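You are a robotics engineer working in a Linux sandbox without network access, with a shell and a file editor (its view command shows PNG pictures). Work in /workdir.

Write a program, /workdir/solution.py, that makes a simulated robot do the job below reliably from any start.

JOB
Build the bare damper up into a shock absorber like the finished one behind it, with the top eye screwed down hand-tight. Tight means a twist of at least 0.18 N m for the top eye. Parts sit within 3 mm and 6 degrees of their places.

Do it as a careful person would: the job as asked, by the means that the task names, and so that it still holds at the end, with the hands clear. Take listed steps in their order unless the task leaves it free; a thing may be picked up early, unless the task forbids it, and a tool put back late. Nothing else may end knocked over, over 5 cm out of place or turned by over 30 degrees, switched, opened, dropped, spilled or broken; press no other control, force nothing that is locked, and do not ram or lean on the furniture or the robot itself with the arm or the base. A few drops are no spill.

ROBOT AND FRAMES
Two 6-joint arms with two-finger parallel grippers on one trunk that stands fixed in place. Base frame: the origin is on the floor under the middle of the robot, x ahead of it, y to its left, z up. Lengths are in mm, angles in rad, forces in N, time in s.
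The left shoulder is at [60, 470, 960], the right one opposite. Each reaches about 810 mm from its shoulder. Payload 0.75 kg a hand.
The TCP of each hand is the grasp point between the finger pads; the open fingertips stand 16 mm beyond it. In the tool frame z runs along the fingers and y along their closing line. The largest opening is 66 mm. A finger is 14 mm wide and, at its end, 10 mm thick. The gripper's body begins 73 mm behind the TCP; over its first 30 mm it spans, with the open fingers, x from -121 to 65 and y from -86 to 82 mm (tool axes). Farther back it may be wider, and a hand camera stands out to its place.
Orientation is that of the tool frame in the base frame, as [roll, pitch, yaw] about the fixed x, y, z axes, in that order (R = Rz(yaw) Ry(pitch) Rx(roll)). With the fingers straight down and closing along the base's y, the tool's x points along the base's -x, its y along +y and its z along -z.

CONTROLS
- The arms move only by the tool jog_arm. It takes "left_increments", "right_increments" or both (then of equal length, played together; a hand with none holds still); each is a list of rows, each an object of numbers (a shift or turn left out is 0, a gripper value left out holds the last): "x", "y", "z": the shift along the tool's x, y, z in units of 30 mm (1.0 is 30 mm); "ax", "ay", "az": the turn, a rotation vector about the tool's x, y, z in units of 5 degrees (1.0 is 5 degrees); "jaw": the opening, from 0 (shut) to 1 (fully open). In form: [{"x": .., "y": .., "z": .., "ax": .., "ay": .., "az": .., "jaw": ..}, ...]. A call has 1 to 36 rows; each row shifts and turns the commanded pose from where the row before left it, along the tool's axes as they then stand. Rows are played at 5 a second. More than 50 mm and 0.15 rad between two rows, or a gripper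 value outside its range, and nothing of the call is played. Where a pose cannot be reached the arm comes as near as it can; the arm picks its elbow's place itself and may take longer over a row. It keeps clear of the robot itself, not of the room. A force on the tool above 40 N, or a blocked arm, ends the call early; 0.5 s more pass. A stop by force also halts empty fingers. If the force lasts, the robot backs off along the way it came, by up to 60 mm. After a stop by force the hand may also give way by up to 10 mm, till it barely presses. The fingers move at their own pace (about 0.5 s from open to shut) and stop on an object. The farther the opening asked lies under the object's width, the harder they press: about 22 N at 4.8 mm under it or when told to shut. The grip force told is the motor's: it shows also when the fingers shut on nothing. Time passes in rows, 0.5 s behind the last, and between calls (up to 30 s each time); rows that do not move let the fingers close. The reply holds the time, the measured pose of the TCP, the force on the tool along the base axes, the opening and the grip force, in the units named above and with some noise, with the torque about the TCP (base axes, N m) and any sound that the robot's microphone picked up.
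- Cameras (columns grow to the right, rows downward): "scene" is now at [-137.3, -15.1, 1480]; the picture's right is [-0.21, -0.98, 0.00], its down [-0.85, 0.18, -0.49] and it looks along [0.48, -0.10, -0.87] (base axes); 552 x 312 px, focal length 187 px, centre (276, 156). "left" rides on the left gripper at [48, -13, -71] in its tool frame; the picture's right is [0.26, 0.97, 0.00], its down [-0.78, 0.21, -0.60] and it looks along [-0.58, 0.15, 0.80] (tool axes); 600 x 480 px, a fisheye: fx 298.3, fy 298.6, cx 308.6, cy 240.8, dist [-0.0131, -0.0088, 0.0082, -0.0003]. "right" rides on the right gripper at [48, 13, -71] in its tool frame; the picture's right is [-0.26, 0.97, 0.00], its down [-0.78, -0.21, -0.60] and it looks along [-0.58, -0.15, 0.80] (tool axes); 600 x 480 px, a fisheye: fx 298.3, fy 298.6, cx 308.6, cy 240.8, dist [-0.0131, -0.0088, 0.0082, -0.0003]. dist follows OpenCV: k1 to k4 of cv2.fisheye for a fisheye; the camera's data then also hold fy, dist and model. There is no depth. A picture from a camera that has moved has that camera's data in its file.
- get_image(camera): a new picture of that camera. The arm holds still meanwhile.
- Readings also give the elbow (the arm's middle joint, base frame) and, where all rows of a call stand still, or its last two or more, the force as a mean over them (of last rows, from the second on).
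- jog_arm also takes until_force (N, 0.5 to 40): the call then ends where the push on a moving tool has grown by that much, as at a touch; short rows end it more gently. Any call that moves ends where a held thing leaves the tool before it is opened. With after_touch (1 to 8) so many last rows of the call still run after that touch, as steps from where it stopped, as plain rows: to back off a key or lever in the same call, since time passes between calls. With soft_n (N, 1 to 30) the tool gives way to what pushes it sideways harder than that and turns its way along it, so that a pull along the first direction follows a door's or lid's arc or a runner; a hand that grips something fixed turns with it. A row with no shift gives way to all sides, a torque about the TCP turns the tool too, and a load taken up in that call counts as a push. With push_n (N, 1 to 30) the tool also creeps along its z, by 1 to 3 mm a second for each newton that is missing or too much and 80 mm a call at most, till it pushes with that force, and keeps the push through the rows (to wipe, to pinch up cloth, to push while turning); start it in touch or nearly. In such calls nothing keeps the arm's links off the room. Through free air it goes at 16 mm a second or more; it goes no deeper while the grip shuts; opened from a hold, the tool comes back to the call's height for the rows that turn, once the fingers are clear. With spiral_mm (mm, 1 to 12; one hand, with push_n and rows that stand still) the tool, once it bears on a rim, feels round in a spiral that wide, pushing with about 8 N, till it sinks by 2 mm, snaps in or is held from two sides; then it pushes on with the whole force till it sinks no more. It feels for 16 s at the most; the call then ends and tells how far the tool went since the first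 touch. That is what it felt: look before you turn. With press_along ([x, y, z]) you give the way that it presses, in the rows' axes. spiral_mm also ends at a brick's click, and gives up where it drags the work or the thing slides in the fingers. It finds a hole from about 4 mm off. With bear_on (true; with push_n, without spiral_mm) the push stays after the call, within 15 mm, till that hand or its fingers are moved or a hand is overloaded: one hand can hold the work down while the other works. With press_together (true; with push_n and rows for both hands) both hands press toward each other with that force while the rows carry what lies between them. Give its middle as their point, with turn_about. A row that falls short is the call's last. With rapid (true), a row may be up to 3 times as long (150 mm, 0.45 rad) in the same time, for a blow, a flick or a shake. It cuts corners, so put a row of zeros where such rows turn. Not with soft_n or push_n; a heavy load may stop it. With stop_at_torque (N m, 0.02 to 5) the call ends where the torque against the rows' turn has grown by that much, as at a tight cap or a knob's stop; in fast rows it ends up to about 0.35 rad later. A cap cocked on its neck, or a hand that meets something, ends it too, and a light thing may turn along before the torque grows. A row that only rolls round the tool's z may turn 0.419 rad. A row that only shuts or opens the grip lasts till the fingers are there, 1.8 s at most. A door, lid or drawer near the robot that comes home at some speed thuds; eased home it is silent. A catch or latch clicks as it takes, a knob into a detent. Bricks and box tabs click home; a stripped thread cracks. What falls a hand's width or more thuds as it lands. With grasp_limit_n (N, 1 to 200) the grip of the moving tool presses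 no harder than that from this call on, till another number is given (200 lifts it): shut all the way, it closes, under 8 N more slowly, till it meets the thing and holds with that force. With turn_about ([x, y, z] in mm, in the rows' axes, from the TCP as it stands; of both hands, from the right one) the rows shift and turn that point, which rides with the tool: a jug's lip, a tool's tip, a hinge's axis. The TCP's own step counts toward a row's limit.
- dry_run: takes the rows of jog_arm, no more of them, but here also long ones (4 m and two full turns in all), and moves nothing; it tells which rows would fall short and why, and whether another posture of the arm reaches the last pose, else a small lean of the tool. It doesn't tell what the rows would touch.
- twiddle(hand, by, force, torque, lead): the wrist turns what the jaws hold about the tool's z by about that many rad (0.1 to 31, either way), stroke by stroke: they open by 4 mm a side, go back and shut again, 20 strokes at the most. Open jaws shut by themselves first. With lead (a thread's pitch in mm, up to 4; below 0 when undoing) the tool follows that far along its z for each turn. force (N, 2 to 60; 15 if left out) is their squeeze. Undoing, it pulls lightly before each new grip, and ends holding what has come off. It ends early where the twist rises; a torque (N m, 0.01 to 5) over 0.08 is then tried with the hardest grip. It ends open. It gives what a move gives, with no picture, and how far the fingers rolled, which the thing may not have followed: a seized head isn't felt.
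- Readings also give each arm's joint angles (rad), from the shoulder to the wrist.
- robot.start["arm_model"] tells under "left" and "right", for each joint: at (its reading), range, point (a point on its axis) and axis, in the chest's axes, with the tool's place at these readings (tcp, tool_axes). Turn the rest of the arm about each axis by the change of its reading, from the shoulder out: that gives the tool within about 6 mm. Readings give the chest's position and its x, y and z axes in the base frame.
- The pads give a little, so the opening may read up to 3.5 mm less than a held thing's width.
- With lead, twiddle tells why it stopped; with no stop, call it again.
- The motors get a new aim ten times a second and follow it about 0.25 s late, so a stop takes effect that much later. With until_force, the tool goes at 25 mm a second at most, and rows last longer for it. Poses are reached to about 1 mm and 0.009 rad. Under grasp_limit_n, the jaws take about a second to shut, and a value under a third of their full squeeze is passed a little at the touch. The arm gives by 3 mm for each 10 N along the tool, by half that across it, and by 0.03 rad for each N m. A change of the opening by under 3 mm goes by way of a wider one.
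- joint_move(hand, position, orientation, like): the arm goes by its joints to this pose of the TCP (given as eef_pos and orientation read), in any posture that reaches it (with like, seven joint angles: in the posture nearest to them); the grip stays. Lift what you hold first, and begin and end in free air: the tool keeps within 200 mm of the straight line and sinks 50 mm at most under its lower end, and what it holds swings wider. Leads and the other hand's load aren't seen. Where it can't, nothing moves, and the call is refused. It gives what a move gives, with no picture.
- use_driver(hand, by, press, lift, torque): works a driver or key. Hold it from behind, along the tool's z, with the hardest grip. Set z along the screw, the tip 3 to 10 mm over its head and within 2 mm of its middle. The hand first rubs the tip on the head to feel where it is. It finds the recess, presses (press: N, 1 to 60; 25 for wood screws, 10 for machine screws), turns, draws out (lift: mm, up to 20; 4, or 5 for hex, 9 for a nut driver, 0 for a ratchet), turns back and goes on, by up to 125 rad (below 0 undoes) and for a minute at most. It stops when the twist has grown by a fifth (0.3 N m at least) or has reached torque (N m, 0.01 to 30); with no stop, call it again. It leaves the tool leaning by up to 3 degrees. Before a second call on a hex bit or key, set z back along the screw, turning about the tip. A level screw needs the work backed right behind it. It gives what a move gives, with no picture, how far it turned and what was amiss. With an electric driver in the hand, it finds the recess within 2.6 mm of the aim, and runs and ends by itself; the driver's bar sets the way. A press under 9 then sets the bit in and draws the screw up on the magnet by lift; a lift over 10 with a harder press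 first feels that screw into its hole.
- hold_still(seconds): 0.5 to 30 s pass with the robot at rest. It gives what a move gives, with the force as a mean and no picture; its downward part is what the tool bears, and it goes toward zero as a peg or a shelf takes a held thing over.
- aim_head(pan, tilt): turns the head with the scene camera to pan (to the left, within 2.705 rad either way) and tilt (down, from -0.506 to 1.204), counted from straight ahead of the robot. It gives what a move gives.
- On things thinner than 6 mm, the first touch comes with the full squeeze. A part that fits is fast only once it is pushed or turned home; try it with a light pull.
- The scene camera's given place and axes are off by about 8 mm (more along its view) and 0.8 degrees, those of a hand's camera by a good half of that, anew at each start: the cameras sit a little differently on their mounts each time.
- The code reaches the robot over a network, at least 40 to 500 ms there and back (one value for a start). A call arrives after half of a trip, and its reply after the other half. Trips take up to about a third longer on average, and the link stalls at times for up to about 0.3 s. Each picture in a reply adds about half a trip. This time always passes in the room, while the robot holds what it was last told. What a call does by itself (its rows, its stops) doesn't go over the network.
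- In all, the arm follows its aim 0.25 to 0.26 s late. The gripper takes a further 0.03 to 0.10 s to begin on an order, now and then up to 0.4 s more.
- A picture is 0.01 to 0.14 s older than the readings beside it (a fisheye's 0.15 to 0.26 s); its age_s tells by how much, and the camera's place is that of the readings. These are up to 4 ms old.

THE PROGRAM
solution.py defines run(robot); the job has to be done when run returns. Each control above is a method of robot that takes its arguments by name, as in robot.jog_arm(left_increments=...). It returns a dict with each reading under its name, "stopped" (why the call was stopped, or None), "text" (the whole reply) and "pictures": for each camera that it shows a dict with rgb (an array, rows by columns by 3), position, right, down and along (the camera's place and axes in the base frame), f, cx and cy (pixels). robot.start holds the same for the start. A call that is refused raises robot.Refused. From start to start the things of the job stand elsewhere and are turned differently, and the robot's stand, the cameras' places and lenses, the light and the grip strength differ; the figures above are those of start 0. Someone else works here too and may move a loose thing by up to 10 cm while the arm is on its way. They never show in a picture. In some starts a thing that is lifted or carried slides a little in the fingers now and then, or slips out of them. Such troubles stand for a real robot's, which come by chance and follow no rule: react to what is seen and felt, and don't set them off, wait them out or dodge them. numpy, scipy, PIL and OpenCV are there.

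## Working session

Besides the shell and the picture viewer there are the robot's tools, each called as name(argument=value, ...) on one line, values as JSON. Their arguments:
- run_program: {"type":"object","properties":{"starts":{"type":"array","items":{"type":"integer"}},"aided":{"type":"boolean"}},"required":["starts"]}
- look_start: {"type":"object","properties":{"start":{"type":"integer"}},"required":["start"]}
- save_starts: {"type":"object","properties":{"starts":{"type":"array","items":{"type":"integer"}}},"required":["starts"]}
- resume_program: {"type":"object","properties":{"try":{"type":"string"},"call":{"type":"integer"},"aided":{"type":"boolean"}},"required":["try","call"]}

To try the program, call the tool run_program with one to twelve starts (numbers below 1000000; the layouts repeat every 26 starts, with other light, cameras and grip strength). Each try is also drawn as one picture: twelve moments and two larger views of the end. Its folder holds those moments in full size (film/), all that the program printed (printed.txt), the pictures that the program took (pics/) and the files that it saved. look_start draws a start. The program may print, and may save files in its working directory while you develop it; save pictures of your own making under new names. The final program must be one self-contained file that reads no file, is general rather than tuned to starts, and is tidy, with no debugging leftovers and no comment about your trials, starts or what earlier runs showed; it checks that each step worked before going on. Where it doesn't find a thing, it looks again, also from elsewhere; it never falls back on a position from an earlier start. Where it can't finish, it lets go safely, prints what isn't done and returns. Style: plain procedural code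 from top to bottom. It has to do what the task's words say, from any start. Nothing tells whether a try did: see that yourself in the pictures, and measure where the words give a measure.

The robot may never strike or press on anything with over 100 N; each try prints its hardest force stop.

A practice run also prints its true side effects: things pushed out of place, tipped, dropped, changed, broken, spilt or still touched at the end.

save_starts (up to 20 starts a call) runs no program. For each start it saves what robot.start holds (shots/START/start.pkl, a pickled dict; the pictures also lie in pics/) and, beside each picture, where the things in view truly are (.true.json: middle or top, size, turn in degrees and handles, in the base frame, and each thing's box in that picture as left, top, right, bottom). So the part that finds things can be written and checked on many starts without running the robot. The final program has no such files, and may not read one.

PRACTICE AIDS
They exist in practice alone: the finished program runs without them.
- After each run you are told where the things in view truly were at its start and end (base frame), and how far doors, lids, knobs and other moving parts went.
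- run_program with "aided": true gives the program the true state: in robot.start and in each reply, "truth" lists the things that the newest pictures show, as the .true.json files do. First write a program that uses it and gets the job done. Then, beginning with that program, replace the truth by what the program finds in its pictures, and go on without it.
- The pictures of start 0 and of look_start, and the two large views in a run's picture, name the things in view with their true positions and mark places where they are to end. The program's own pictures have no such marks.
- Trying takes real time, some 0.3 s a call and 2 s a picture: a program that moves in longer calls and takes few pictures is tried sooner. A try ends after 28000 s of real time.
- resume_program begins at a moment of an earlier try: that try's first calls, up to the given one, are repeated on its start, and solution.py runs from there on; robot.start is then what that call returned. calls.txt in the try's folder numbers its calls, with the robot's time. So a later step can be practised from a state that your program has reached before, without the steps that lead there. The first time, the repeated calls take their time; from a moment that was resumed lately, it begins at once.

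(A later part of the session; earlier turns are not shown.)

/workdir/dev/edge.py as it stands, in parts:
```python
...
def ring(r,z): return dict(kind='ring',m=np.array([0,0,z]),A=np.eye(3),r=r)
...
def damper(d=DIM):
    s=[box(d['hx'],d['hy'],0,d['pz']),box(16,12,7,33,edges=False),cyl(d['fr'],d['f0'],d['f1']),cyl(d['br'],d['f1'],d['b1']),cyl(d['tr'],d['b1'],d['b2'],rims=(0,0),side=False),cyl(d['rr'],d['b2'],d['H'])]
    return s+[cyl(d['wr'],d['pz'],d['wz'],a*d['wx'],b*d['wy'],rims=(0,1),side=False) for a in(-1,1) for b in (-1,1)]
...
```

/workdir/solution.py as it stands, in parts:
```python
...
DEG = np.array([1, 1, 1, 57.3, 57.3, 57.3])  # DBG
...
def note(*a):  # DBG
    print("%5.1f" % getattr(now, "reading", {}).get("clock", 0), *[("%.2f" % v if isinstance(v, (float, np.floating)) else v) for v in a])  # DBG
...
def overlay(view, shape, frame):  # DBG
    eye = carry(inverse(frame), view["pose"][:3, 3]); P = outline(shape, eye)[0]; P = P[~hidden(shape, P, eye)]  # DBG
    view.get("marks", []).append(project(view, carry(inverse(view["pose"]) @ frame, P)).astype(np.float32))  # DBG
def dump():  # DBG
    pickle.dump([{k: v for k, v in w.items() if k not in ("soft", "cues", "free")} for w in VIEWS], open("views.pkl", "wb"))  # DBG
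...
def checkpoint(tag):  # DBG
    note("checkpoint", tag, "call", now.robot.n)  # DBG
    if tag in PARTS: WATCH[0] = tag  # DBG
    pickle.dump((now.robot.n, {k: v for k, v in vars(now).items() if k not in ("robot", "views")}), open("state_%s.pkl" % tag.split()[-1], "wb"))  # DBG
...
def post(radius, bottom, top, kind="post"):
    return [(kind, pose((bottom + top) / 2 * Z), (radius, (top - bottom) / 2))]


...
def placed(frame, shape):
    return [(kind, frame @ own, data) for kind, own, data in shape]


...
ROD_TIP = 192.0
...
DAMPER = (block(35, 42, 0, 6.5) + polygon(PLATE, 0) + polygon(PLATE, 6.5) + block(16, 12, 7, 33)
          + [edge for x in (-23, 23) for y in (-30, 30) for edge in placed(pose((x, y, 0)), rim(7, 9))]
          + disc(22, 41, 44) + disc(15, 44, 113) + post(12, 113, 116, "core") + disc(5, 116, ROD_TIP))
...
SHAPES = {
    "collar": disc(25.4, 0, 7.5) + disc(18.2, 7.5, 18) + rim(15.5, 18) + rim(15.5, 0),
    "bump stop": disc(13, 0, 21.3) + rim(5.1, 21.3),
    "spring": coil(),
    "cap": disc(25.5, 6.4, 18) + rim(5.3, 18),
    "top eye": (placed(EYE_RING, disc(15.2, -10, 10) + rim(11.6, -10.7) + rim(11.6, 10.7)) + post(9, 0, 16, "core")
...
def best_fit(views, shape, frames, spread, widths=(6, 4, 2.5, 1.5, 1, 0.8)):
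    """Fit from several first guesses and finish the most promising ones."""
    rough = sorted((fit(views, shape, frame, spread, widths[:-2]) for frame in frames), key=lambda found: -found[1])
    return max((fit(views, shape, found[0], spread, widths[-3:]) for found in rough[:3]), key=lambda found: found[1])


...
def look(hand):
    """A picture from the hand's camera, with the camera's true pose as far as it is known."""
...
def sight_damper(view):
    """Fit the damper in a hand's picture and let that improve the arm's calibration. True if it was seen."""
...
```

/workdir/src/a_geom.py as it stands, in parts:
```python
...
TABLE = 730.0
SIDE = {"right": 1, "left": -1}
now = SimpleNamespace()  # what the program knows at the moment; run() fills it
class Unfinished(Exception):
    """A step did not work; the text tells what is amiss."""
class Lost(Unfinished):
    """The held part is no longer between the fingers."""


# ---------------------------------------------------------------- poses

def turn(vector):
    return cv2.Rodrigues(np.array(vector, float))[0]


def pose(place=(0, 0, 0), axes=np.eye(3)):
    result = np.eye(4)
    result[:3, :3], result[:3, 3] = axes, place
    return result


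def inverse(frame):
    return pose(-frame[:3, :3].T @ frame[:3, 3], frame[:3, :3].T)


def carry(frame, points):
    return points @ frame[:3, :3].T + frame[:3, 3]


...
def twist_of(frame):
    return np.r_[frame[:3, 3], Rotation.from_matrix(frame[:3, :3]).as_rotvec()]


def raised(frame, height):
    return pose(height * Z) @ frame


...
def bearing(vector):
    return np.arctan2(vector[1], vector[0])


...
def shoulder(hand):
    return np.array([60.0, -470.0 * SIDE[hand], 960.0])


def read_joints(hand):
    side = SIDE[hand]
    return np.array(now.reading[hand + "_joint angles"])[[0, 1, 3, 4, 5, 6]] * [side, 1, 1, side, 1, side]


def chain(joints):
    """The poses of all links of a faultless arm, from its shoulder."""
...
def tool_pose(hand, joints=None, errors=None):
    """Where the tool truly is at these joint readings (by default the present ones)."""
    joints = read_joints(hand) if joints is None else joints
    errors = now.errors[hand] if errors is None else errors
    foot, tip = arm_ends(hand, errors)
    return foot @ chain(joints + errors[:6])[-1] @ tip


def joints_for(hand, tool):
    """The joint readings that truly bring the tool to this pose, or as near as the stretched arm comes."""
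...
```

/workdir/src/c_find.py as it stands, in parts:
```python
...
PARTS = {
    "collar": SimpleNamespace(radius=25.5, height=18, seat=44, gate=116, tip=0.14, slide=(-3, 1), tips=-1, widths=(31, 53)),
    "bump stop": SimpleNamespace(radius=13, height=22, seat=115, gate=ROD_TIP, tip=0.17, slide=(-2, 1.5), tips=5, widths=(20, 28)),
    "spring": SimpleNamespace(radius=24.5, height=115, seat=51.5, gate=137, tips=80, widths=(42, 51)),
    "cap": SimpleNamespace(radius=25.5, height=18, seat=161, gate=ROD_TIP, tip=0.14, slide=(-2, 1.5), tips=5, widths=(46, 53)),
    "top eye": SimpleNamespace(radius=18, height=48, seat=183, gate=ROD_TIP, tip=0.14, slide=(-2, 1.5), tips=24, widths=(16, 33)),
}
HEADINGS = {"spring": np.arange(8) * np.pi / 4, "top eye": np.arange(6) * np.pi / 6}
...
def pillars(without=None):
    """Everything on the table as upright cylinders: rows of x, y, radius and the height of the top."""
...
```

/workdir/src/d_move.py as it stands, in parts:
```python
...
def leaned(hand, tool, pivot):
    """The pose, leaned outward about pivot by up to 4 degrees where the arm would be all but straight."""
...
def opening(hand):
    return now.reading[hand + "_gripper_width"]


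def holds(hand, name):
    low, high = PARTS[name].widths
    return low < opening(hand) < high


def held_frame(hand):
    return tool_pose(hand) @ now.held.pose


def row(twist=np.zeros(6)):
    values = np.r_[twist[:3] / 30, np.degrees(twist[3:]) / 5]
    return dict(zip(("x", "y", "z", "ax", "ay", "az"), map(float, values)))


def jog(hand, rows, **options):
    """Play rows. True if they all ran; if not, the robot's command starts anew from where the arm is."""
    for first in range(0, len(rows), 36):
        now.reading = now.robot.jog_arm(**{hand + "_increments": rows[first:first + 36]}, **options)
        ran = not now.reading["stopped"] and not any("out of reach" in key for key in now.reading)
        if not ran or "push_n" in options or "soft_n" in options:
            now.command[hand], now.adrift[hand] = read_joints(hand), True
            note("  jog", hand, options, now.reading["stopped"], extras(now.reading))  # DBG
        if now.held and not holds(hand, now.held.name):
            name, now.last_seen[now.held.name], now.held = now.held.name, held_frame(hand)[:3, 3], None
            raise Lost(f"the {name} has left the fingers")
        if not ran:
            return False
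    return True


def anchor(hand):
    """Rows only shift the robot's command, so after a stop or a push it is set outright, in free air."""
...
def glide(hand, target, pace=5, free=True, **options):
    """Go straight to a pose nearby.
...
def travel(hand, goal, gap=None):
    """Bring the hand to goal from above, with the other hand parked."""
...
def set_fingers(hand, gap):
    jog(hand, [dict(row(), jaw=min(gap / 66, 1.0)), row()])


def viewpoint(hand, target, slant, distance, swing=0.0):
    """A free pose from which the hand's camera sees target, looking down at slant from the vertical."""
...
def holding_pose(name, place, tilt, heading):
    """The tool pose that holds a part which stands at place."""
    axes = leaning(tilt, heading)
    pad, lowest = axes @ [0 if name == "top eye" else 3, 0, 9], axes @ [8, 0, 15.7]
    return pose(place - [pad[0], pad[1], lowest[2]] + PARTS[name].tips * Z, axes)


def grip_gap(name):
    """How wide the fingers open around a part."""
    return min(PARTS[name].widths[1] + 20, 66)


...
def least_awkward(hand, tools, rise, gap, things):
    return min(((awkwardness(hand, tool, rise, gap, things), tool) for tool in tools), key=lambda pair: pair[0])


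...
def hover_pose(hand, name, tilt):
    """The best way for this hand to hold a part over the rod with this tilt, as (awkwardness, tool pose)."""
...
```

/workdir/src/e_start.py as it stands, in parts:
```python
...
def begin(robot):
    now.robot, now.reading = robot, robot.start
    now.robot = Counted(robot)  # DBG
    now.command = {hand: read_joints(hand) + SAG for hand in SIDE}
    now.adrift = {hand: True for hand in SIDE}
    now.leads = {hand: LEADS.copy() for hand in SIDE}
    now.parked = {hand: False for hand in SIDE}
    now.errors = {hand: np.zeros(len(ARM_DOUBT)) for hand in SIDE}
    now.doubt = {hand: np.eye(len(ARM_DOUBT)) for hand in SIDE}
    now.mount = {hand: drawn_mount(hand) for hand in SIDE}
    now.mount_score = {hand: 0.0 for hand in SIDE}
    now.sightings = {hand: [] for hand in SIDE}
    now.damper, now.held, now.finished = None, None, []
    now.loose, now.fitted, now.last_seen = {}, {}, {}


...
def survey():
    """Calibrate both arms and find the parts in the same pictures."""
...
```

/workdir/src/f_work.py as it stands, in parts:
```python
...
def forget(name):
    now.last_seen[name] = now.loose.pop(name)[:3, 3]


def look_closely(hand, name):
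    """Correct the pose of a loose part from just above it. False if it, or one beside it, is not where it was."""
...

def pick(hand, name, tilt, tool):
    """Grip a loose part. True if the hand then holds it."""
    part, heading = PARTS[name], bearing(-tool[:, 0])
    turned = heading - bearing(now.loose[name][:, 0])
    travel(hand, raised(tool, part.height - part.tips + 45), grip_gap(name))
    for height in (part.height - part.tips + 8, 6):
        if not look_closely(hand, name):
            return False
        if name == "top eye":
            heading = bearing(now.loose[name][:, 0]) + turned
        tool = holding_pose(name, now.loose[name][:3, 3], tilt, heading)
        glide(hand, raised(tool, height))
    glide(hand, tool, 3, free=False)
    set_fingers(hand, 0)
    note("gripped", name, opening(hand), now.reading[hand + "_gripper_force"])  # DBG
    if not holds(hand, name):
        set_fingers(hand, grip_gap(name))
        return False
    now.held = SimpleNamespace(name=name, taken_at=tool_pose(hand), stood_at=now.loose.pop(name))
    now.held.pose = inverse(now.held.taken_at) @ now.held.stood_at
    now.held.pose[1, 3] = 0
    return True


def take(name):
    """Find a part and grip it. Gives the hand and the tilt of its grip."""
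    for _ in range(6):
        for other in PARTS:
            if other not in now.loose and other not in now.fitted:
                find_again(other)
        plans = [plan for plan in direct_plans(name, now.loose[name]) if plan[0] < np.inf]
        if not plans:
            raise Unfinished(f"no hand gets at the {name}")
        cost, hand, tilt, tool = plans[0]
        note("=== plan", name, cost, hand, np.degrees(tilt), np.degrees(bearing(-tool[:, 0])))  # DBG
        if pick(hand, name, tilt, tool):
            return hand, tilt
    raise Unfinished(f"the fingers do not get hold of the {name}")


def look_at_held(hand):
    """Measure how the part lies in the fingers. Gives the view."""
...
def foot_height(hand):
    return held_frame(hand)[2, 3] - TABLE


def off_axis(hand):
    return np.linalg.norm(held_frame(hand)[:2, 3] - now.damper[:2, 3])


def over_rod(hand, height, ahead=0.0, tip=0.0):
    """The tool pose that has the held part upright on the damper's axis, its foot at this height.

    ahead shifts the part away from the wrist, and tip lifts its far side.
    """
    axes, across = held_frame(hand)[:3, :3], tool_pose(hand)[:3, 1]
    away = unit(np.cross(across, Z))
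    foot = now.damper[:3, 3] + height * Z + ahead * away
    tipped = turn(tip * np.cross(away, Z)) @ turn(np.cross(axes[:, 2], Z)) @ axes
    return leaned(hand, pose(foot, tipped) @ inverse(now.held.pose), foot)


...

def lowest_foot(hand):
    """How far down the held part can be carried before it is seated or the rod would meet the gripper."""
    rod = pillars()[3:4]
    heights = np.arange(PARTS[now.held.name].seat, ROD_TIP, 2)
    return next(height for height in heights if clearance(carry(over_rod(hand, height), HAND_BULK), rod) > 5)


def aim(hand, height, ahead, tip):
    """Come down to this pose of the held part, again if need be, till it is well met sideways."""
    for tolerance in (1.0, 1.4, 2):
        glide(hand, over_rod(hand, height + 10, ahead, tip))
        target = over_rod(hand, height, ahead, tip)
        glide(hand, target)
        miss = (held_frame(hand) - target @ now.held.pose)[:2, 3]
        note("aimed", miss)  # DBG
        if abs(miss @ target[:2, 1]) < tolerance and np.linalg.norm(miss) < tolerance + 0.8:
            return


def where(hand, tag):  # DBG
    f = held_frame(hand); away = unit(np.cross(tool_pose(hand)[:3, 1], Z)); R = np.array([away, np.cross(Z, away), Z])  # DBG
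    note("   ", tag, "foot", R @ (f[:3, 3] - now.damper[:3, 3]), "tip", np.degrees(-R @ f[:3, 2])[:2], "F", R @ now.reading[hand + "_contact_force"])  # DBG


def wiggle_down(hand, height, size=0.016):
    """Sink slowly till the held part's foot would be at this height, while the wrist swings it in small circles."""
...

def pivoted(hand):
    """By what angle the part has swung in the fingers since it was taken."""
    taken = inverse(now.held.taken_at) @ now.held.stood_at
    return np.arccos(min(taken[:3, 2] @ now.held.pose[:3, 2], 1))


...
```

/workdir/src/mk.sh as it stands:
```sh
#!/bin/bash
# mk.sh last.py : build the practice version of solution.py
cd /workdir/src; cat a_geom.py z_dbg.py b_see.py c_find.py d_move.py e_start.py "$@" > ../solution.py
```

```bash
cd /workdir; cut -c1-230 runs/021_start4/printed.txt | grep -v "route\|picture\|candidate" | sed -n '14,200p'
```

```text
 51.9 damper right 0.75 [ 0.81 -9.58  0.17 -1.96 -2.19  2.53]
 59.3   truth [('eye', [299.0, 32.0, 754.0], 118.0, 0)]
 59.3 damper right 0.77 [ 0.91  0.56 -2.33  0.23 -0.36 -0.51]
 67.2   truth [('eye', [299.0, 32.0, 754.0], 118.0, 0)]
 67.2 damper right 0.77 [ 0.08  3.78  0.34  0.2  -0.42  0.14]
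 73.6   truth [('eye', [299.0, 32.0, 754.0], 118.0, 0)]
 73.6 damper right 0.77 [ 1.29  0.62  0.36  0.12 -0.13  0.08]
 73.6 finished [ 615. -249.  730.] 1.42
 73.6 finished [ 231.09 -150.56    1.55   -0.2    -0.24    0.45] 0.70
 73.6 checkpoint collar call 23
 73.6 === plan collar 2.54 right 32.00 -36.00
 93.2   truth [('collar', [329.0, -221.0, 739.0], 90.0, 0)]
 93.2 close look bump stop [-0.29 -2.16  0.54 -0.02 -0.06 -0.8 ] 0.79
 93.2 close look collar [-2.66 -0.6   1.88 -0.04  0.09  0.39] 0.74
 97.0   truth [('collar', [329.0, -221.0, 739.0], 90.0, 0)]
 97.0 close look bump stop [-0.55 -1.76  1.67 -0.03 -0.06 -0.26] 0.80
 97.0 close look collar [-0.18 -0.01  0.55 -0.09  0.14 -0.54] 0.63
104.2 gripped collar 49.80 32.80
119.8   truth [('collar', [383.0, -99.0, 958.0], -140.0, 2)]
119.8 in hand collar [ 0.15 -0.45 -0.15  0.02  0.39  0.02] [ 7.45 -0.27 15.76] 0.65 49.80
119.8 damper right 0.74 [-2.25 -0.87 -1.61 -0.19  0.26  0.03]
125.0   truth [('collar', [381.0, -100.0, 872.0], -140.0, 0)]
125.0 in hand collar [ 0.19 -0.04 -0.02  0.03 -0.37  0.01] [ 7.31 -0.19 15.87] 0.60 49.80
125.0 damper right 0.73 [ 0.55 -0.47  0.29  0.01 -0.13  0.14]
129.5 aimed [ 0.41 -0.6 ]
129.5     aim foot [ -0.62  -0.38 118.35] tip [-0.1   0.36] F [ 0.36 -0.72  3.  ]
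137.4     wiggled foot [ -0.18   0.96 105.53] tip [ 0.18 -0.1 ] F [-1.7   1.51  2.2 ]
137.4   truth [('collar', [379.0, -100.0, 843.0], -140.0, 0)]
137.4 in hand collar [-0.17  0.06  0.02  0.06  0.27  0.  ] [ 7.44 -0.24 15.76] 0.63 49.80
137.4     seen foot [ -0.35   0.9  105.55] tip [-0.07 -0.21] F [-1.7   1.51  2.2 ]
140.7     down foot [ 0.02 -0.27 82.53] tip [ 0.1  -0.11] F [-0.68  1.56  3.5 ]
142.9     down foot [-0.3  -0.39 69.51] tip [ 0.03 -0.15] F [-1.22  1.09  2.9 ]
156.6   truth [('collar', [380.0, -100.0, 783.0], -139.0, 0)]
156.6 damper right 0.79 [-0.27  0.35  1.05  0.09 -0.02  0.08]
156.6 seat collar [  0.06   0.35  43.33  -0.43  -0.64 126.04] 0.65
156.6 checkpoint bump stop call 46
156.6 === plan bump stop 0.36 right 0.00 -96.00
167.3   truth [('stop', [443.0, -299.0, 741.0], -118.0, 0)]
167.3 close look bump stop [-2.79  0.84  1.72 -0.    0.03 -4.43] 0.81
171.3   truth [('stop', [525.0, -355.0, 741.0], -114.0, 0)]
171.3 close look bump stop [ 1.36 -0.36 -0.03  0.    0.    0.01] 0.01
178.4   truth [('stop', [525.0, -355.0, 741.0], -114.0, 0)]
178.4 damper right 0.74 [0.07 1.29 0.83 0.21 0.05 0.12]
178.4 === plan bump stop 0.27 right 0.00 -72.00
186.0   truth [('stop', [525.0, -355.0, 741.0], -114.0, 0)]
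186.0 close look bump stop [-2.41  1.03  1.82 -0.06  0.04 -1.66] 0.83
189.5   truth [('stop', [525.0, -355.0, 741.0], -114.0, 0)]
189.5 close look bump stop [-0.05  0.36  1.02 -0.11  0.02 -0.31] 0.80
195.7 gripped bump stop 24.50 33.50
203.1   truth [('stop', [382.0, -100.0, 960.0], 4.0, 1)]
203.1 in hand bump stop [ 0.22 -0.93  0.19 -1.11  0.53 -0.01] [ 2.28 -0.12 18.91] 0.70 24.40
203.1 damper right 0.76 [-0.58  0.31 -0.18 -0.02  0.35  0.05]
208.3 aimed [-0.22  0.05]
208.3     aim foot [ -0.11   0.2  195.53] tip [-0.09 -0.13] F [1.42 0.06 2.6 ]
216.2     wiggled foot [  0.24  -0.91 182.79] tip [-0.04  0.09] F [0.18 0.7  3.3 ]
216.2   truth [('stop', [381.0, -100.0, 922.0], 5.0, 1)]
216.2 in hand bump stop [-0.02  0.1   0.07  0.15  0.51  0.08] [ 2.39 -0.11 18.84] 0.62 24.40
216.2     seen foot [  0.14  -0.9  182.85] tip [-0.36 -0.33] F [0.18 0.7  3.3 ]
219.6     down foot [ -0.14   1.16 160.72] tip [-0.3   0.61] F [ 0.26 -0.3   3.2 ]
222.4     down foot [  0.13   0.1  139.73] tip [-0.02  0.21] F [0.92 0.02 3.  ]
224.9     down foot [ -0.89  -0.   118.75] tip [-0.08  0.19] F [0.56 1.17 2.7 ]
235.2   truth [('stop', [380.0, -100.0, 856.0], 5.0, 0)]
235.2 damper right 0.73 [-0.81  0.21 -0.23  0.05 -0.02  0.09]
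235.2 seat bump stop [ -0.26  -0.27 116.33  -0.02  -0.86 117.87] 0.80
235.2 checkpoint spring call 73
235.2 === plan spring 0.16 right 0.00 36.00
240.7   truth [('spring', [401.0, -220.0, 787.0], -159.0, 0)]
240.7 close look spring [ 1.23 -0.27 -0.32  0.11  0.03 -6.84] 0.67
240.7 close look cap [-0.74 -0.91 -0.5  -0.03  0.01  0.85] 0.83
244.9   truth [('spring', [401.0, -220.0, 787.0], -159.0, 0)]
244.9 close look spring [-1.21 -0.18  1.21  0.15 -0.05  2.85] 0.64
251.9 gripped spring 48.70 33.20
258.0   truth [('spring', [383.0, -100.0, 995.0], -148.0, 1)]
258.0 in hand spring [ 0.26 -0.36  0.16 -0.09 -0.42 -3.15] [ 2.41  0.43 96.02] 0.63 48.70
258.0 damper right 0.73 [-0.57  0.13 -0.37  0.05  0.15  0.18]
261.6     down foot [ -0.89  -1.5  179.01] tip [-1.02  0.05] F [15.15  0.3   0.5 ]
264.7     down foot [ -1.15  -2.29 152.89] tip [-0.72 -0.29] F [14.59  0.69 -0.8 ]
267.5     down foot [  0.46   2.52 133.91] tip [-0.02  0.66] F [12.8  -0.01 -1.3 ]
270.8     down foot [ -0.37  -0.16 108.16] tip [-0.45  0.13] F [ 1.27 -0.03  0.8 ]
273.4     down foot [-0.72 -0.44 83.27] tip [-0.56  0.07] F [ 1.41 -0.32  0.9 ]
276.0     down foot [-1.07 -1.55 56.13] tip [-0.66 -0.15] F [3.32 0.01 0.1 ]
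277.9     down foot [ 0.93 -0.84 52.71] tip [-0.04  0.  ] F [ 0.7  -0.44  2.7 ]
288.7   truth [('spring', [381.0, -100.0, 839.0], -150.0, 0)]
288.7 damper right 0.78 [ 0.26 -0.2   0.45  0.06 -0.09 -0.03]
288.7 seat spring [   0.87    0.25   52.42   -0.12    0.05 -152.22] 0.71
288.7 checkpoint cap call 93
288.7 === plan cap 0.11 right 0.00 12.00
300.0   truth [('cap', [491.0, -160.0, 739.0], 4.0, 0)]
300.0 close look cap [-0.87 -0.53  1.37 -0.02  0.01  1.92] 0.79
304.6   truth [('cap', [491.0, -160.0, 739.0], 4.0, 0)]
304.6 close look cap [-0.06  0.09 -0.28 -0.1   0.15  4.49] 0.75
310.9 gripped cap 49.40 33.00
316.9   truth [('cap', [384.0, -99.0, 950.0], 40.0, 0)]
316.9 in hand cap [-0.03 -0.12  0.8   0.06 -0.38  0.03] [ 1.47 -0.12 18.43] 0.77 49.40
316.9 damper right 0.64 [-0.08 -0.47 -0.29 -0.04 -0.01  0.17]
322.1 aimed [ 2.57 -0.67]
326.7 aimed [-1.71  1.95]
330.6 aimed [ 1.69 -0.05]
330.6     aim foot [  1.14  -1.25 199.09] tip [ 0.34 -0.14] F [8.42 0.5  0.3 ]
338.5     wiggled foot [ -0.39  -0.04 187.46] tip [0.55 0.22] F [2.2 0.9 1. ]
338.5   truth [('cap', [380.0, -100.0, 925.0], 38.0, 0)]
338.5 in hand cap [ 0.04  0.01 -0.09 -0.03 -0.21  0.03] [ 1.43 -0.12 18.52] 0.74 49.40
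338.5     seen foot [ -0.35  -0.04 187.37] tip [0.76 0.16] F [2.2 0.9 1. ]
341.9     down foot [  0.51  -0.49 164.58] tip [ 0.27 -0.26] F [ 0.42 -0.15  3.4 ]
351.5   truth [('cap', [380.0, -100.0, 900.0], 38.0, 0)]
351.5 damper right 0.68 [-0.35 -0.1   0.29  0.09 -0.11  0.06]
351.5 seat cap [  0.78   0.47 161.58  -0.07  -0.27  40.79] 0.82
351.5 checkpoint top eye call 116
351.5 === plan top eye 0.32 right 0.00 25.64
362.7   truth [('eye', [299.0, 32.0, 754.0], 118.0, 0)]
362.7 close look top eye [-2.09 -0.65 -0.62 -0.03 -0.02  2.32] 0.58
367.1   truth [('eye', [299.0, 32.0, 754.0], 118.0, 0)]
367.1 close look top eye [ 0.79  0.09  2.27 -0.04  0.2  -0.84] 0.55
374.2 gripped top eye 29.60 32.90
381.4   truth [('eye', [380.0, -101.0, 960.0], 138.0, 1)]
381.4 in hand top eye [-0.5   2.01 -0.64  1.9   0.3  -0.16] [ 3.26 -0.51 41.52] 0.73 29.60
381.4 damper right 0.70 [ 0.21 -0.61  0.41  0.09 -0.04  0.2 ]
385.9 aimed [-0.97  0.32]
385.9     aim foot [ -0.41   0.93 195.26] tip [-0.29  0.16] F [11.53  1.12  0.  ]
393.7     wiggled foot [ -0.77  -1.04 186.72] tip [ 0.41 -0.05] F [ 3.42  0.54 -0.4 ]
393.7   truth [('eye', [380.0, -102.0, 940.0], 138.0, 3)]
393.7 in hand top eye [ 0.17 -0.15 -0.01 -0.28 -0.18 -0.42] [ 3.11 -0.34 41.53] 0.73 29.60
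393.7     seen foot [ -0.62  -0.87 186.71] tip [0.68 0.12] F [ 3.42  0.54 -0.4 ]
404.0   truth [('eye', [380.0, -100.0, 938.0], 138.0, 0)]
404.0 damper right 0.69 [-0.54 -0.31 -0.44  0.04 -0.01  0.02]
404.0 seat top eye [ -0.18  -0.22 185.52  -0.35   0.12 138.43] 0.65
404.0 checkpoint screw call 134
416.2   truth [('eye', [380.0, -100.0, 938.0], 138.0, 0)]
420.6 shut tool [  1.71  -1.14 223.03] lean [-0.14 -0.04] q5 -1.60 F [-3.4, -5.1, 1.7] T [0.18, -0.05, 0.0] w 20.90 32.30 None {}
425.5   jog right {'stop_at_torque': 0.25, 'push_n': 4} None {}
425.5 turn tool [ -2.62   1.58 222.22] lean [-0.18  0.45] q5 1.60 F [-3.1, -2.4, 7.7] T [-0.15, 0.27, 0.17] w 20.90 33.00 None {}
425.5   truth [('eye', [380.0, -100.0, 937.0], -44.0, 0)]
437.3 shut tool [  2.18  -2.72 220.25] lean [0.05 0.01] q5 -1.54 F [5.0, 6.8, -0.5] T [0.12, -0.08, -0.08] w 20.40 32.80 None {}
441.3   jog right {'stop_at_torque': 0.25, 'push_n': 4} None {}
441.3 turn tool [ -3.12   1.9  219.27] lean [-0.23  0.65] q5 1.58 F [3.7, 8.4, 4.3] T [-0.34, 0.19, 0.13] w 20.40 32.90 None {}
441.3   truth [('eye', [380.0, -100.0, 936.0], 136.0, 0)]
454.4 shut tool [  6.75  -8.51 223.68] lean [ 0.14 -0.06] q5 -1.55 F [-0.1, -2.0, -7.8] T [0.39, -0.36, 0.01] w 20.90 33.30 None {}
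459.7 turn tool [ -8.71   6.55 223.11] lean [-0.21  1.3 ] q5 1.58 F [3.9, 10.5, -6.8] T [-0.39, 0.27, 0.35] w 20.50 33.10 None {}
459.7   truth [('eye', [380.0, -100.0, 936.0], -44.0, 0)]
470.8 shut tool [  5.32  -6.58 225.24] lean [0.57 0.17] q5 -1.55 F [10.7, 10.0, 0.7] T [-0.32, 0.14, -0.18] w 21.20 33.50 None {}
476.9 turn tool [ -8.04   5.51 224.08] lean [-0.17  1.26] q5 1.58 F [4.2, 10.7, -1.8] T [-0.38, 0.33, 0.33] w 20.80 32.80 None {}
476.9   truth [('eye', [380.0, -100.0, 935.0], 136.0, 0)]
488.3 shut tool [  3.51  -4.03 225.15] lean [0.48 0.33] q5 -1.56 F [9.0, 10.1, 0.1] T [-0.02, -0.14, -0.05] w 20.10 33.40 None {}
493.6 turn tool [ -4.86   2.73 224.66] lean [-0.02  1.07] q5 1.58 F [2.2, 7.8, -2.0] T [-0.32, 0.15, 0.22] w 20.10 32.90 None {}
493.6   truth [('eye', [380.0, -100.0, 935.0], -44.0, 0)]
504.4 shut tool [  3.18  -4.42 225.24] lean [0.69 0.14] q5 -1.55 F [7.4, 9.0, 0.6] T [-0.01, 0.06, -0.04] w 20.50 32.90 None {}
510.0 turn tool [ -5.49   3.51 224.66] lean [0.01 1.12] q5 1.59 F [6.3, 13.0, 0.1] T [-0.33, 0.31, 0.26] w 20.50 32.70 None {}
510.0   truth [('eye', [380.0, -100.0, 934.0], 136.0, 0)]
521.0 shut tool [  3.81  -4.29 225.16] lean [0.56 0.25] q5 -1.55 F [9.2, 10.9, 0.0] T [-0.37, 0.18, -0.09] w 20.60 33.30 None {}
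527.8 turn tool [ -5.81   3.13 224.07] lean [-0.06  1.03] q5 1.58 F [5.7, 11.0, -0.8] T [-0.39, 0.35, 0.2] w 20.60 32.90 None {}
527.8   truth [('eye', [380.0, -100.0, 933.0], -44.0, 0)]
539.2 shut tool [  3.89  -4.49 226.72] lean [0.79 0.43] q5 -1.54 F [2.2, 3.5, 0.9] T [0.05, -0.3, -0.03] w 20.50 33.20 None {}
545.2 turn tool [ -5.6    3.37 226.13] lean [0.08 1.2 ] q5 1.57 F [3.6, 9.3, 0.2] T [-0.41, 0.21, 0.3] w 20.50 32.90 None {}
545.2   truth [('eye', [380.0, -100.0, 933.0], 137.0, 0)]
556.6 shut tool [  4.26  -4.66 227.12] lean [0.63 0.5 ] q5 -1.56 F [9.1, 9.2, 1.8] T [-0.04, 0.14, -0.04] w 20.60 33.70 None {}
558.5   jog right {'stop_at_torque': 0.25} stopped in row 4 (right hand): the torque grew by the amount asked; the commanded pose is now the measured one {}
558.5 turn tool [  1.61  -5.83 226.5 ] lean [ 0.25 -0.18] q5 -1.07 F [-2.7, -2.0, -1.3] T [0.07, -0.03, -0.49] w 20.60 32.60 stopped in row 4 (right hand): the torque grew by the amount asked; the commanded pose is now the measure
558.5   truth [('eye', [380.0, -100.0, 933.0], 108.0, 0)]
558.5 checkpoint tight call 197
560.5 more tool [  1.61  -5.83 226.5 ] lean [ 0.25 -0.18] q5 -1.07 F [-0.2, -1.6, 1.1] T [-0.15, 0.09, 0.37] w 20.60 32.90 None {}
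561.9 more tool [  1.62  -5.84 226.5 ] lean [ 0.25 -0.18] q5 -1.05 F [3.9, 4.6, 4.5] T [-0.1, 0.04, 0.48] w 20.60 33.20 None {}
563.3 more tool [  1.72  -5.73 226.21] lean [ 0.29 -0.13] q5 -1.02 F [5.4, 4.4, 5.4] T [-0.11, 0.0, 0.51] w 20.60 32.80 None {}
564.7 more tool [  1.37  -5.41 226.7 ] lean [ 0.33 -0.09] q5 -0.99 F [3.6, 3.7, 2.4] T [0.06, -0.1, 0.59] w 20.60 33.20 None {}
566.2 more tool [  1.38  -5.41 226.7 ] lean [ 0.33 -0.09] q5 -0.96 F [0.7, -0.7, 2.3] T [0.13, -0.08, 0.63] w 20.60 33.50 None {}
567.6 more tool [  1.38  -5.42 226.7 ] lean [ 0.32 -0.09] q5 -0.93 F [0.8, -0.3, 2.2] T [0.08, -0.03, 0.63] w 20.60 33.00 None {}
569.0 more tool [  1.07  -5.79 226.1 ] lean [ 0.25 -0.18] q5 -0.90 F [2.5, 0.1, 1.3] T [0.02, -0.07, 0.68] w 20.70 33.00 None {}
570.4 more tool [  1.07  -5.8  226.1 ] lean [ 0.25 -0.18] q5 -0.87 F [1.4, 0.6, 1.2] T [0.12, 0.09, 0.72] w 20.80 33.50 None {}
571.9 more tool [  0.34  -5.17 226.1 ] lean [ 0.25 -0.18] q5 -0.84 F [2.5, -0.5, 1.1] T [0.14, -0.06, 0.76] w 20.80 32.70 None {}
573.3 more tool [  0.65  -5.43 226.1 ] lean [ 0.33 -0.25] q5 -0.81 F [2.2, 1.8, 2.8] T [0.09, -0.09, 0.77] w 20.90 32.70 None {}
573.3   truth [('eye', [380.0, -100.0, 933.0], 99.0, 0)]
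```

View /workdir/runs/021_start4/film.png

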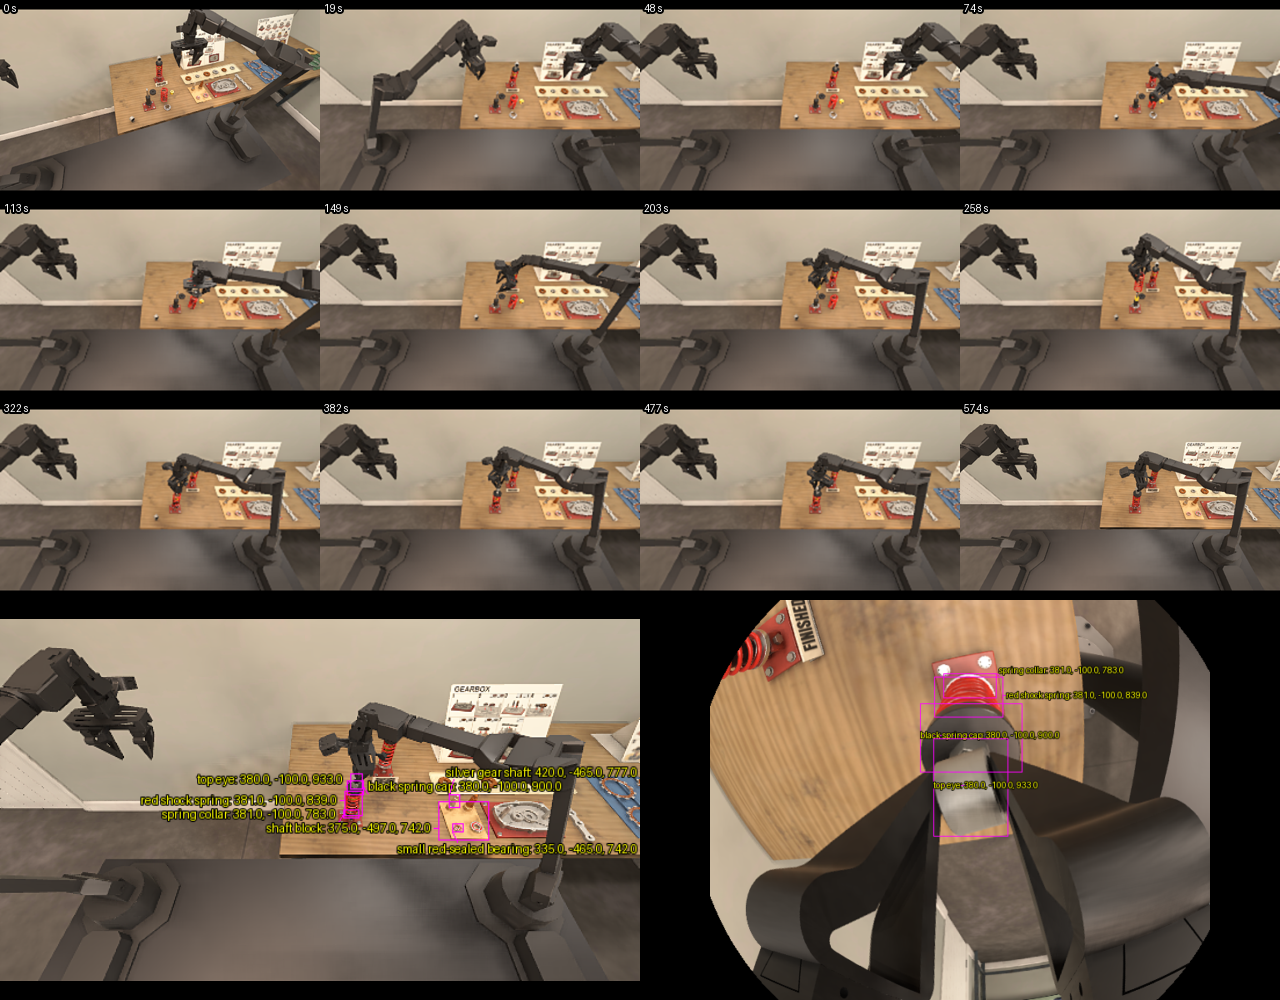

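```bash
cd /workdir/src
python3 - <<'E'
s=open('f_work.py').read()
a=s.index("def pick(hand"); b=s.index("def take(name)")
s=s[:a]+'''def pick(hand, name, tilt, tool):
    """Grip a loose part and lift it. True if the hand then holds it."""
    part, heading = PARTS[name], bearing(-tool[:, 0])
    turned = heading - bearing(now.loose[name][:, 0])
    on_table = now.loose[name][2, 3] < TABLE + 20
    travel(hand, raised(tool, part.height - part.tips + 45), grip_gap(name))
    for height in (part.height - part.tips + 8, 6):
        if on_table and not look_closely(hand, name):
            return False
        if name == "top eye":
            heading = bearing(now.loose[name][:, 0]) + turned
        tool = holding_pose(name, now.loose[name][:3, 3], tilt, heading)
        glide(hand, raised(tool, height))
    glide(hand, tool, 3, free=False)
    set_fingers(hand, 0)
    note("gripped", name, opening(hand), now.reading[hand + "_gripper_force"])  # DBG
    if not holds(hand, name):
        set_fingers(hand, grip_gap(name))
        forget(name)
        return False
    now.held = SimpleNamespace(name=name, hand=hand, taken=inverse(tool_pose(hand)) @ now.loose[name])
    now.held.taken[1, 3] = 0
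    now.held.pose = now.held.taken
    if on_table:
        now.stood[name] = now.loose[name]
    del now.loose[name]
    if not on_table:
        draw_off(hand)
    return True


'''+s[b:]
a=s.index("def pivoted(hand")
s=s[:a]+'''def well_held(hand):
    """Whether the part still lies in the fingers much as it was taken."""
    shift = twist_of(inverse(now.held.taken) @ now.held.pose)
    grip = carry(inverse(now.held.pose), 9 * Z) - carry(inverse(now.held.taken), 9 * Z)
    return np.linalg.norm(shift[3:5]) < 0.17 and np.linalg.norm(grip) < 7


def enter(hand, name):
    """Work the held part over the edge that it has to pass. True if it went in."""
    part = PARTS[name]
    aim(hand, part.gate + 3)
    where(hand, "aim")  # DBG
    for _ in range(2):
        wiggle_down(hand, part.gate - 10)
        where(hand, "wiggled")  # DBG
        look_at_held(hand)
        where(hand, "seen")  # DBG
        if off_axis(hand) > 3.5 or held_frame(hand)[2, 2] < np.cos(0.16):
            return False
        if foot_height(hand) < part.gate - 6:
            break
    return foot_height(hand) < part.gate - 4.5


def carry_down(hand):
    """Lower the held part along the damper, a stretch at a time, and feel for the way where it sticks."""
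    goal = lowest_foot(hand)
    while foot_height(hand) > goal + 4:
        before = foot_height(hand)
        aimed = max(before - 22, goal - 2)
        glide(hand, over_rod(hand, aimed), 4, free=False)
        where(hand, "down")  # DBG
        if foot_height(hand) > aimed + 6:
            wiggle_down(hand, max(aimed, foot_height(hand) - 8))
            look_at_held(hand)
            where(hand, "felt")  # DBG
            if foot_height(hand) > max(before - 3, goal + 4):
                return False
    return True


def draw_off(hand):
    """Lift the held part till it is over the edge that it has to pass."""
    glide(hand, raised(tool_pose(hand), PARTS[now.held.name].gate + 18 - foot_height(hand)), free=False)
    if now.adrift[hand]:
        anchor(hand)


def put_on(hand, name, tilt):
    """Thread the held part onto the damper and carry it down as far as the hand can. True if that worked."""
    travel(hand, hover_pose(hand, name, tilt)[1])
    sight_damper(look_at_held(hand))
    for _ in range(4):
        if not well_held(hand):
            break
        if name == "collar":
            glide(hand, over_rod(hand, PARTS[name].gate + 19), 8)
            sight_damper(look_at_held(hand))
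        if (name == "spring" or enter(hand, name)) and carry_down(hand):
            return True
        draw_off(hand)
        sight_damper(look_at_held(hand))
    return False


def put_down():
    """Stand the held part back where it last stood on the table."""
    name, hand = now.held.name, now.held.hand
    if off_axis(hand) < 15:
        glide(hand, raised(tool_pose(hand), max(ROD_TIP + 18 - foot_height(hand), 0)), free=False)
    lying = now.held.pose if PARTS[name].height > 40 else now.held.taken
    axes = turn(np.cross((tool_pose(hand) @ lying)[:3, 2], Z)) @ (tool_pose(hand) @ lying)[:3, :3]
    tools = [pose(now.stood[name][:3, 3], turn(heading * Z) @ axes) @ inverse(lying) for heading in np.arange(30) * np.pi / 15]
    tool = least_awkward(hand, tools, 45, grip_gap(name), pillars())[1]
    travel(hand, raised(tool, 25))
    glide(hand, raised(tool, -2), 3, free=False)
    now.held, now.loose[name] = None, tool @ lying
    set_fingers(hand, grip_gap(name))


def let_go(hand):
    """Open the fingers and lift them clear of the rod."""
    name, now.held = now.held.name, None
    set_fingers(hand, grip_gap(name))
    tool = tool_pose(hand)
    glide(hand, raised(tool, max(TABLE + ROD_TIP + 45 - tool[2, 3], 45)), 12, free=False)


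def seated(name, frame):
    """Whether a pose, counted from the damper's, is the part's place."""
    return abs(frame[2, 3] - PARTS[name].seat - 1) < 3.2 and np.hypot(*frame[:2, 3]) < 3 and frame[2, 2] > np.cos(0.08)


def find_on_damper(hand, name):
    """Look at the damper from the side. Gives the part's pose counted from it, or None if it is not on it."""
    part, best = PARTS[name], (None, 0.45)
    headings = HEADINGS.get(name, (0,))
    for swing in (0, 0.7, -0.7):
        now.fitted[name] = pose(part.seat * Z)
        travel(hand, viewpoint(hand, now.damper[:3, 3] + (part.seat / 2 + 50) * Z, 0.85, 200, swing), 66)
        del now.fitted[name]
        view = look(hand)
        view["screens"] = placed(now.damper, post(part.radius + 1, part.seat, part.seat + part.height, "core"))
        sight_damper(view)
        view["screens"] = placed(now.damper, DAMPER)
        upright = [now.damper @ pose(part.seat * Z, turn(heading * Z)) for heading in headings]
        higher = [raised(frame, rise) for frame in upright for rise in np.arange(9, part.gate - part.seat + 6, 9)]
        for guesses, tilt in ((upright, 0.02), (higher, 0.1)):
            found, score, _ = best_fit([view], SHAPES[name], guesses, np.diag([1, 1, 4, tilt, tilt, 0.25]))
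            note("seat", name, twist_of(inverse(now.damper) @ found) * DEG, score)  # DBG
            if guesses is upright: overlay(view, SHAPES[name], found)  # DBG
            if score > best[1]:
                best = (inverse(now.damper) @ found, score)
        if best[1] > 0.52 and seated(name, best[0]):
            break
    return best[0]


def install(name):
    """Bring a part to its place on the damper, and see that it is there."""
    for _ in range(6):
        try:
            hand, tilt = take(name)
            if not put_on(hand, name, tilt):
                put_down()
                continue
            now.last_seen[name] = held_frame(hand)[:3, 3]
            let_go(hand)
        except Lost as loss:
            print(loss)
            hand = loss.hand
            if np.linalg.norm(now.last_seen[name][:2] - now.damper[:2, 3]) > 25:
                continue
        frame = find_on_damper(hand, name)
        if frame is not None and seated(name, frame):
            now.fitted[name] = frame
            return
        if frame is not None:
            now.loose[name] = now.damper @ frame
    raise Unfinished(f"the {name} does not go onto the damper")


'''
a=s.index("def over_rod(hand"); b=s.index("def lowest_foot")
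s=s[:a]+'''def over_rod(hand, height):
    """The tool pose that has the held part upright on the damper's axis, its foot at this height."""
    axes, foot = held_frame(hand)[:3, :3], now.damper[:3, 3] + height * Z
    return leaned(hand, pose(foot, turn(np.cross(axes[:, 2], Z)) @ axes) @ inverse(now.held.pose), foot)


'''+s[b:]
s=s.replace("def aim(hand, height, ahead, tip):\n    \"\"\"Come down to this pose of the held part,","def aim(hand, height):\n    \"\"\"Bring the held part's foot down to this height over the damper,").replace("height + 10, ahead, tip","height + 10").replace("height, ahead, tip)","height)")
open('f_work.py','w').write(s)
s=open('a_geom.py').read()
s=s.replace('''    """The held part is no longer between the fingers."""
''','''    """The held part is no longer between the fingers."""

    def __init__(self, name, hand):
        super().__init__(f"the {name} has left the fingers")
        self.hand = hand
''')
open('a_geom.py','w').write(s)
s=open('d_move.py').read()
s=s.replace('raise Lost(f"the {name} has left the fingers")','raise Lost(name, hand)')
s=s.replace('''if not ran or "push_n" in options or "soft_n" in options:''','if not ran:')
open('d_move.py','w').write(s)
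s=open('e_start.py').read()
s=s.replace("now.loose, now.fitted, now.last_seen = {}, {}, {}","now.loose, now.fitted, now.last_seen, now.stood = {}, {}, {}, {}")
open('e_start.py','w').write(s)
s=open('c_find.py').read()
import re
s=re.sub(r" tip=0\.1\d, slide=\([^)]*\),","",s).replace("seat=183","seat=184")
open('c_find.py','w').write(s)
E
cat > g_screw.py <<'E'
# ---------------------------------------------------------------- screwing the top eye down

EYE_HOME = PARTS["cap"].seat + PARTS["cap"].height
TIGHT = 0.38  # N m beyond the wrist's own friction: twice what is asked, as the reading is rough
STROKE_END = 1.6  # the wrist's angle where a stroke of half a turn ends


def around_eye(hand, heading, rise=0):
    """The tool pose with the fingers upright on either side of the top eye's ring."""
    foot = now.damper[:3, 3] + (EYE_HOME + 2 + rise) * Z
    return leaned(hand, holding_pose("top eye", foot, 0, heading), foot + 32 * Z)


def roll(hand, angle, step, sink=0, **options):
    """Turn the wrist alone, while the command sinks a little. True if it went all the way."""
    count = int(abs(angle) / step) + 1
    start = now.command[hand]
    lower = start + joints_for(hand, raised(tool_pose(hand), -sink)) - read_joints(hand) if sink else start
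    postures = np.linspace(lower, lower + [0, 0, 0, 0, 0, angle], count + 1)
    postures[0] = start
    frames = [chain(joints)[-1] for joints in postures]
    now.command[hand] = postures[-1]
    rows = [row(twist_of(inverse(first) @ second)) for first, second in zip(frames, frames[1:])]
    return jog(hand, rows + [row()] * 3, **options)


def twist_felt(hand):
    """The torque against the wrist's turning clockwise, its own friction included."""
    return -np.array(now.reading[hand + "_torque"]) @ chain(read_joints(hand))[-1][:3, 2]


def tighten(hand, friction):
    """Turn on by small steps. True once the twist is that of a tight eye."""
    for _ in range(12):
        roll(hand, 0.04, 0.05)
        note("  tighten", read_joints(hand)[5], twist_felt(hand), friction, opening(hand))  # DBG
        if twist_felt(hand) - friction > TIGHT:
            return True
    return False


def screw_down():
    """Screw the top eye down by half turns till it is tight, and see that it sits on the cap."""
    eye = now.damper @ now.fitted["top eye"]
    hand = max(SIDE, key=lambda hand: joints_for(hand, holding_pose("top eye", eye[:3, 3], 0, 0))[2]
               - np.linalg.norm(eye[:3, 3] - shoulder(hand)) / 1000)
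    heading = min(bearing(eye[:, 0]) + np.array([0, np.pi]),
                  key=lambda heading: abs(joints_for(hand, around_eye(hand, heading))[5] + 1.1))
    travel(hand, around_eye(hand, heading, 35), 56)
    roll(hand, -0.1, 0.1)
    roll(hand, 0.1, 0.05)
    friction = max(twist_felt(hand), 0.08)
    note("friction", twist_felt(hand))  # DBG
    for stroke in range(16):
        glide(hand, around_eye(hand, heading, 8))
        glide(hand, around_eye(hand, heading), 3)
        set_fingers(hand, 0)
        say(hand, "shut")  # DBG
        if not 16 < opening(hand) < 25:
            raise Unfinished("no eye")
        ran = roll(hand, STROKE_END - read_joints(hand)[5], 0.15, sink=2, stop_at_torque=0.22)
        say(hand, "turn")  # DBG
        if (not ran or twist_felt(hand) - friction > 0.2) and tighten(hand, friction):
            break
        heading = bearing(-tool_pose(hand)[:, 0]) + np.pi
        set_fingers(hand, 56)
        roll(hand, -np.pi, 0.4)
        if now.adrift[hand]:
            anchor(hand)
    return hand


E
cat > p_run.py <<'E'
def run(robot):
    begin(robot)
    try:
        survey()
        for name in PARTS:
            checkpoint(name)
            install(name)
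        checkpoint("screw")
        hand = screw_down()
        checkpoint("tight")
        look(hand)
        for k in range(14):
            roll(hand, 0.07, 0.1)
            say(hand, "more"); look(hand)
    finally:
        dump()
E
cat > p_lib.py <<'E'
def say(hand, tag):  # DBG
    r = now.reading; t = tool_pose(hand)  # DBG
    note(tag, "tool", t[:3, 3] - now.damper[:3, 3], "lean", np.degrees(t[:2, 2]), "q5 %.2f" % read_joints(hand)[5], "F", r[hand + "_contact_force"], "twist", twist_felt(hand), "w", opening(hand), [(t["centre"], t["yaw"]) for t in r.get("truth", []) if t["name"] == "top eye"])  # DBG
E
./mk.sh f_work.py g_screw.py p_lib.py p_run.py; python3 -m pyflakes ../solution.py; sed -n '/^def take/,/^def look_at_held/p' f_work.py
```

```text
def take(name):
    """Find a part and grip it. Gives the hand and the tilt of its grip."""
    for _ in range(6):
        for other in PARTS:
            if other not in now.loose and other not in now.fitted:
                find_again(other)
        plans = [plan for plan in direct_plans(name, now.loose[name]) if plan[0] < np.inf]
        if not plans:
            raise Unfinished(f"no hand gets at the {name}")
        cost, hand, tilt, tool = plans[0]
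        note("=== plan", name, cost, hand, np.degrees(tilt), np.degrees(bearing(-tool[:, 0])))  # DBG
        if pick(hand, name, tilt, tool):
            return hand, tilt
    raise Unfinished(f"the fingers do not get hold of the {name}")


def look_at_held(hand):
python3.13: No module named pyflakes
```

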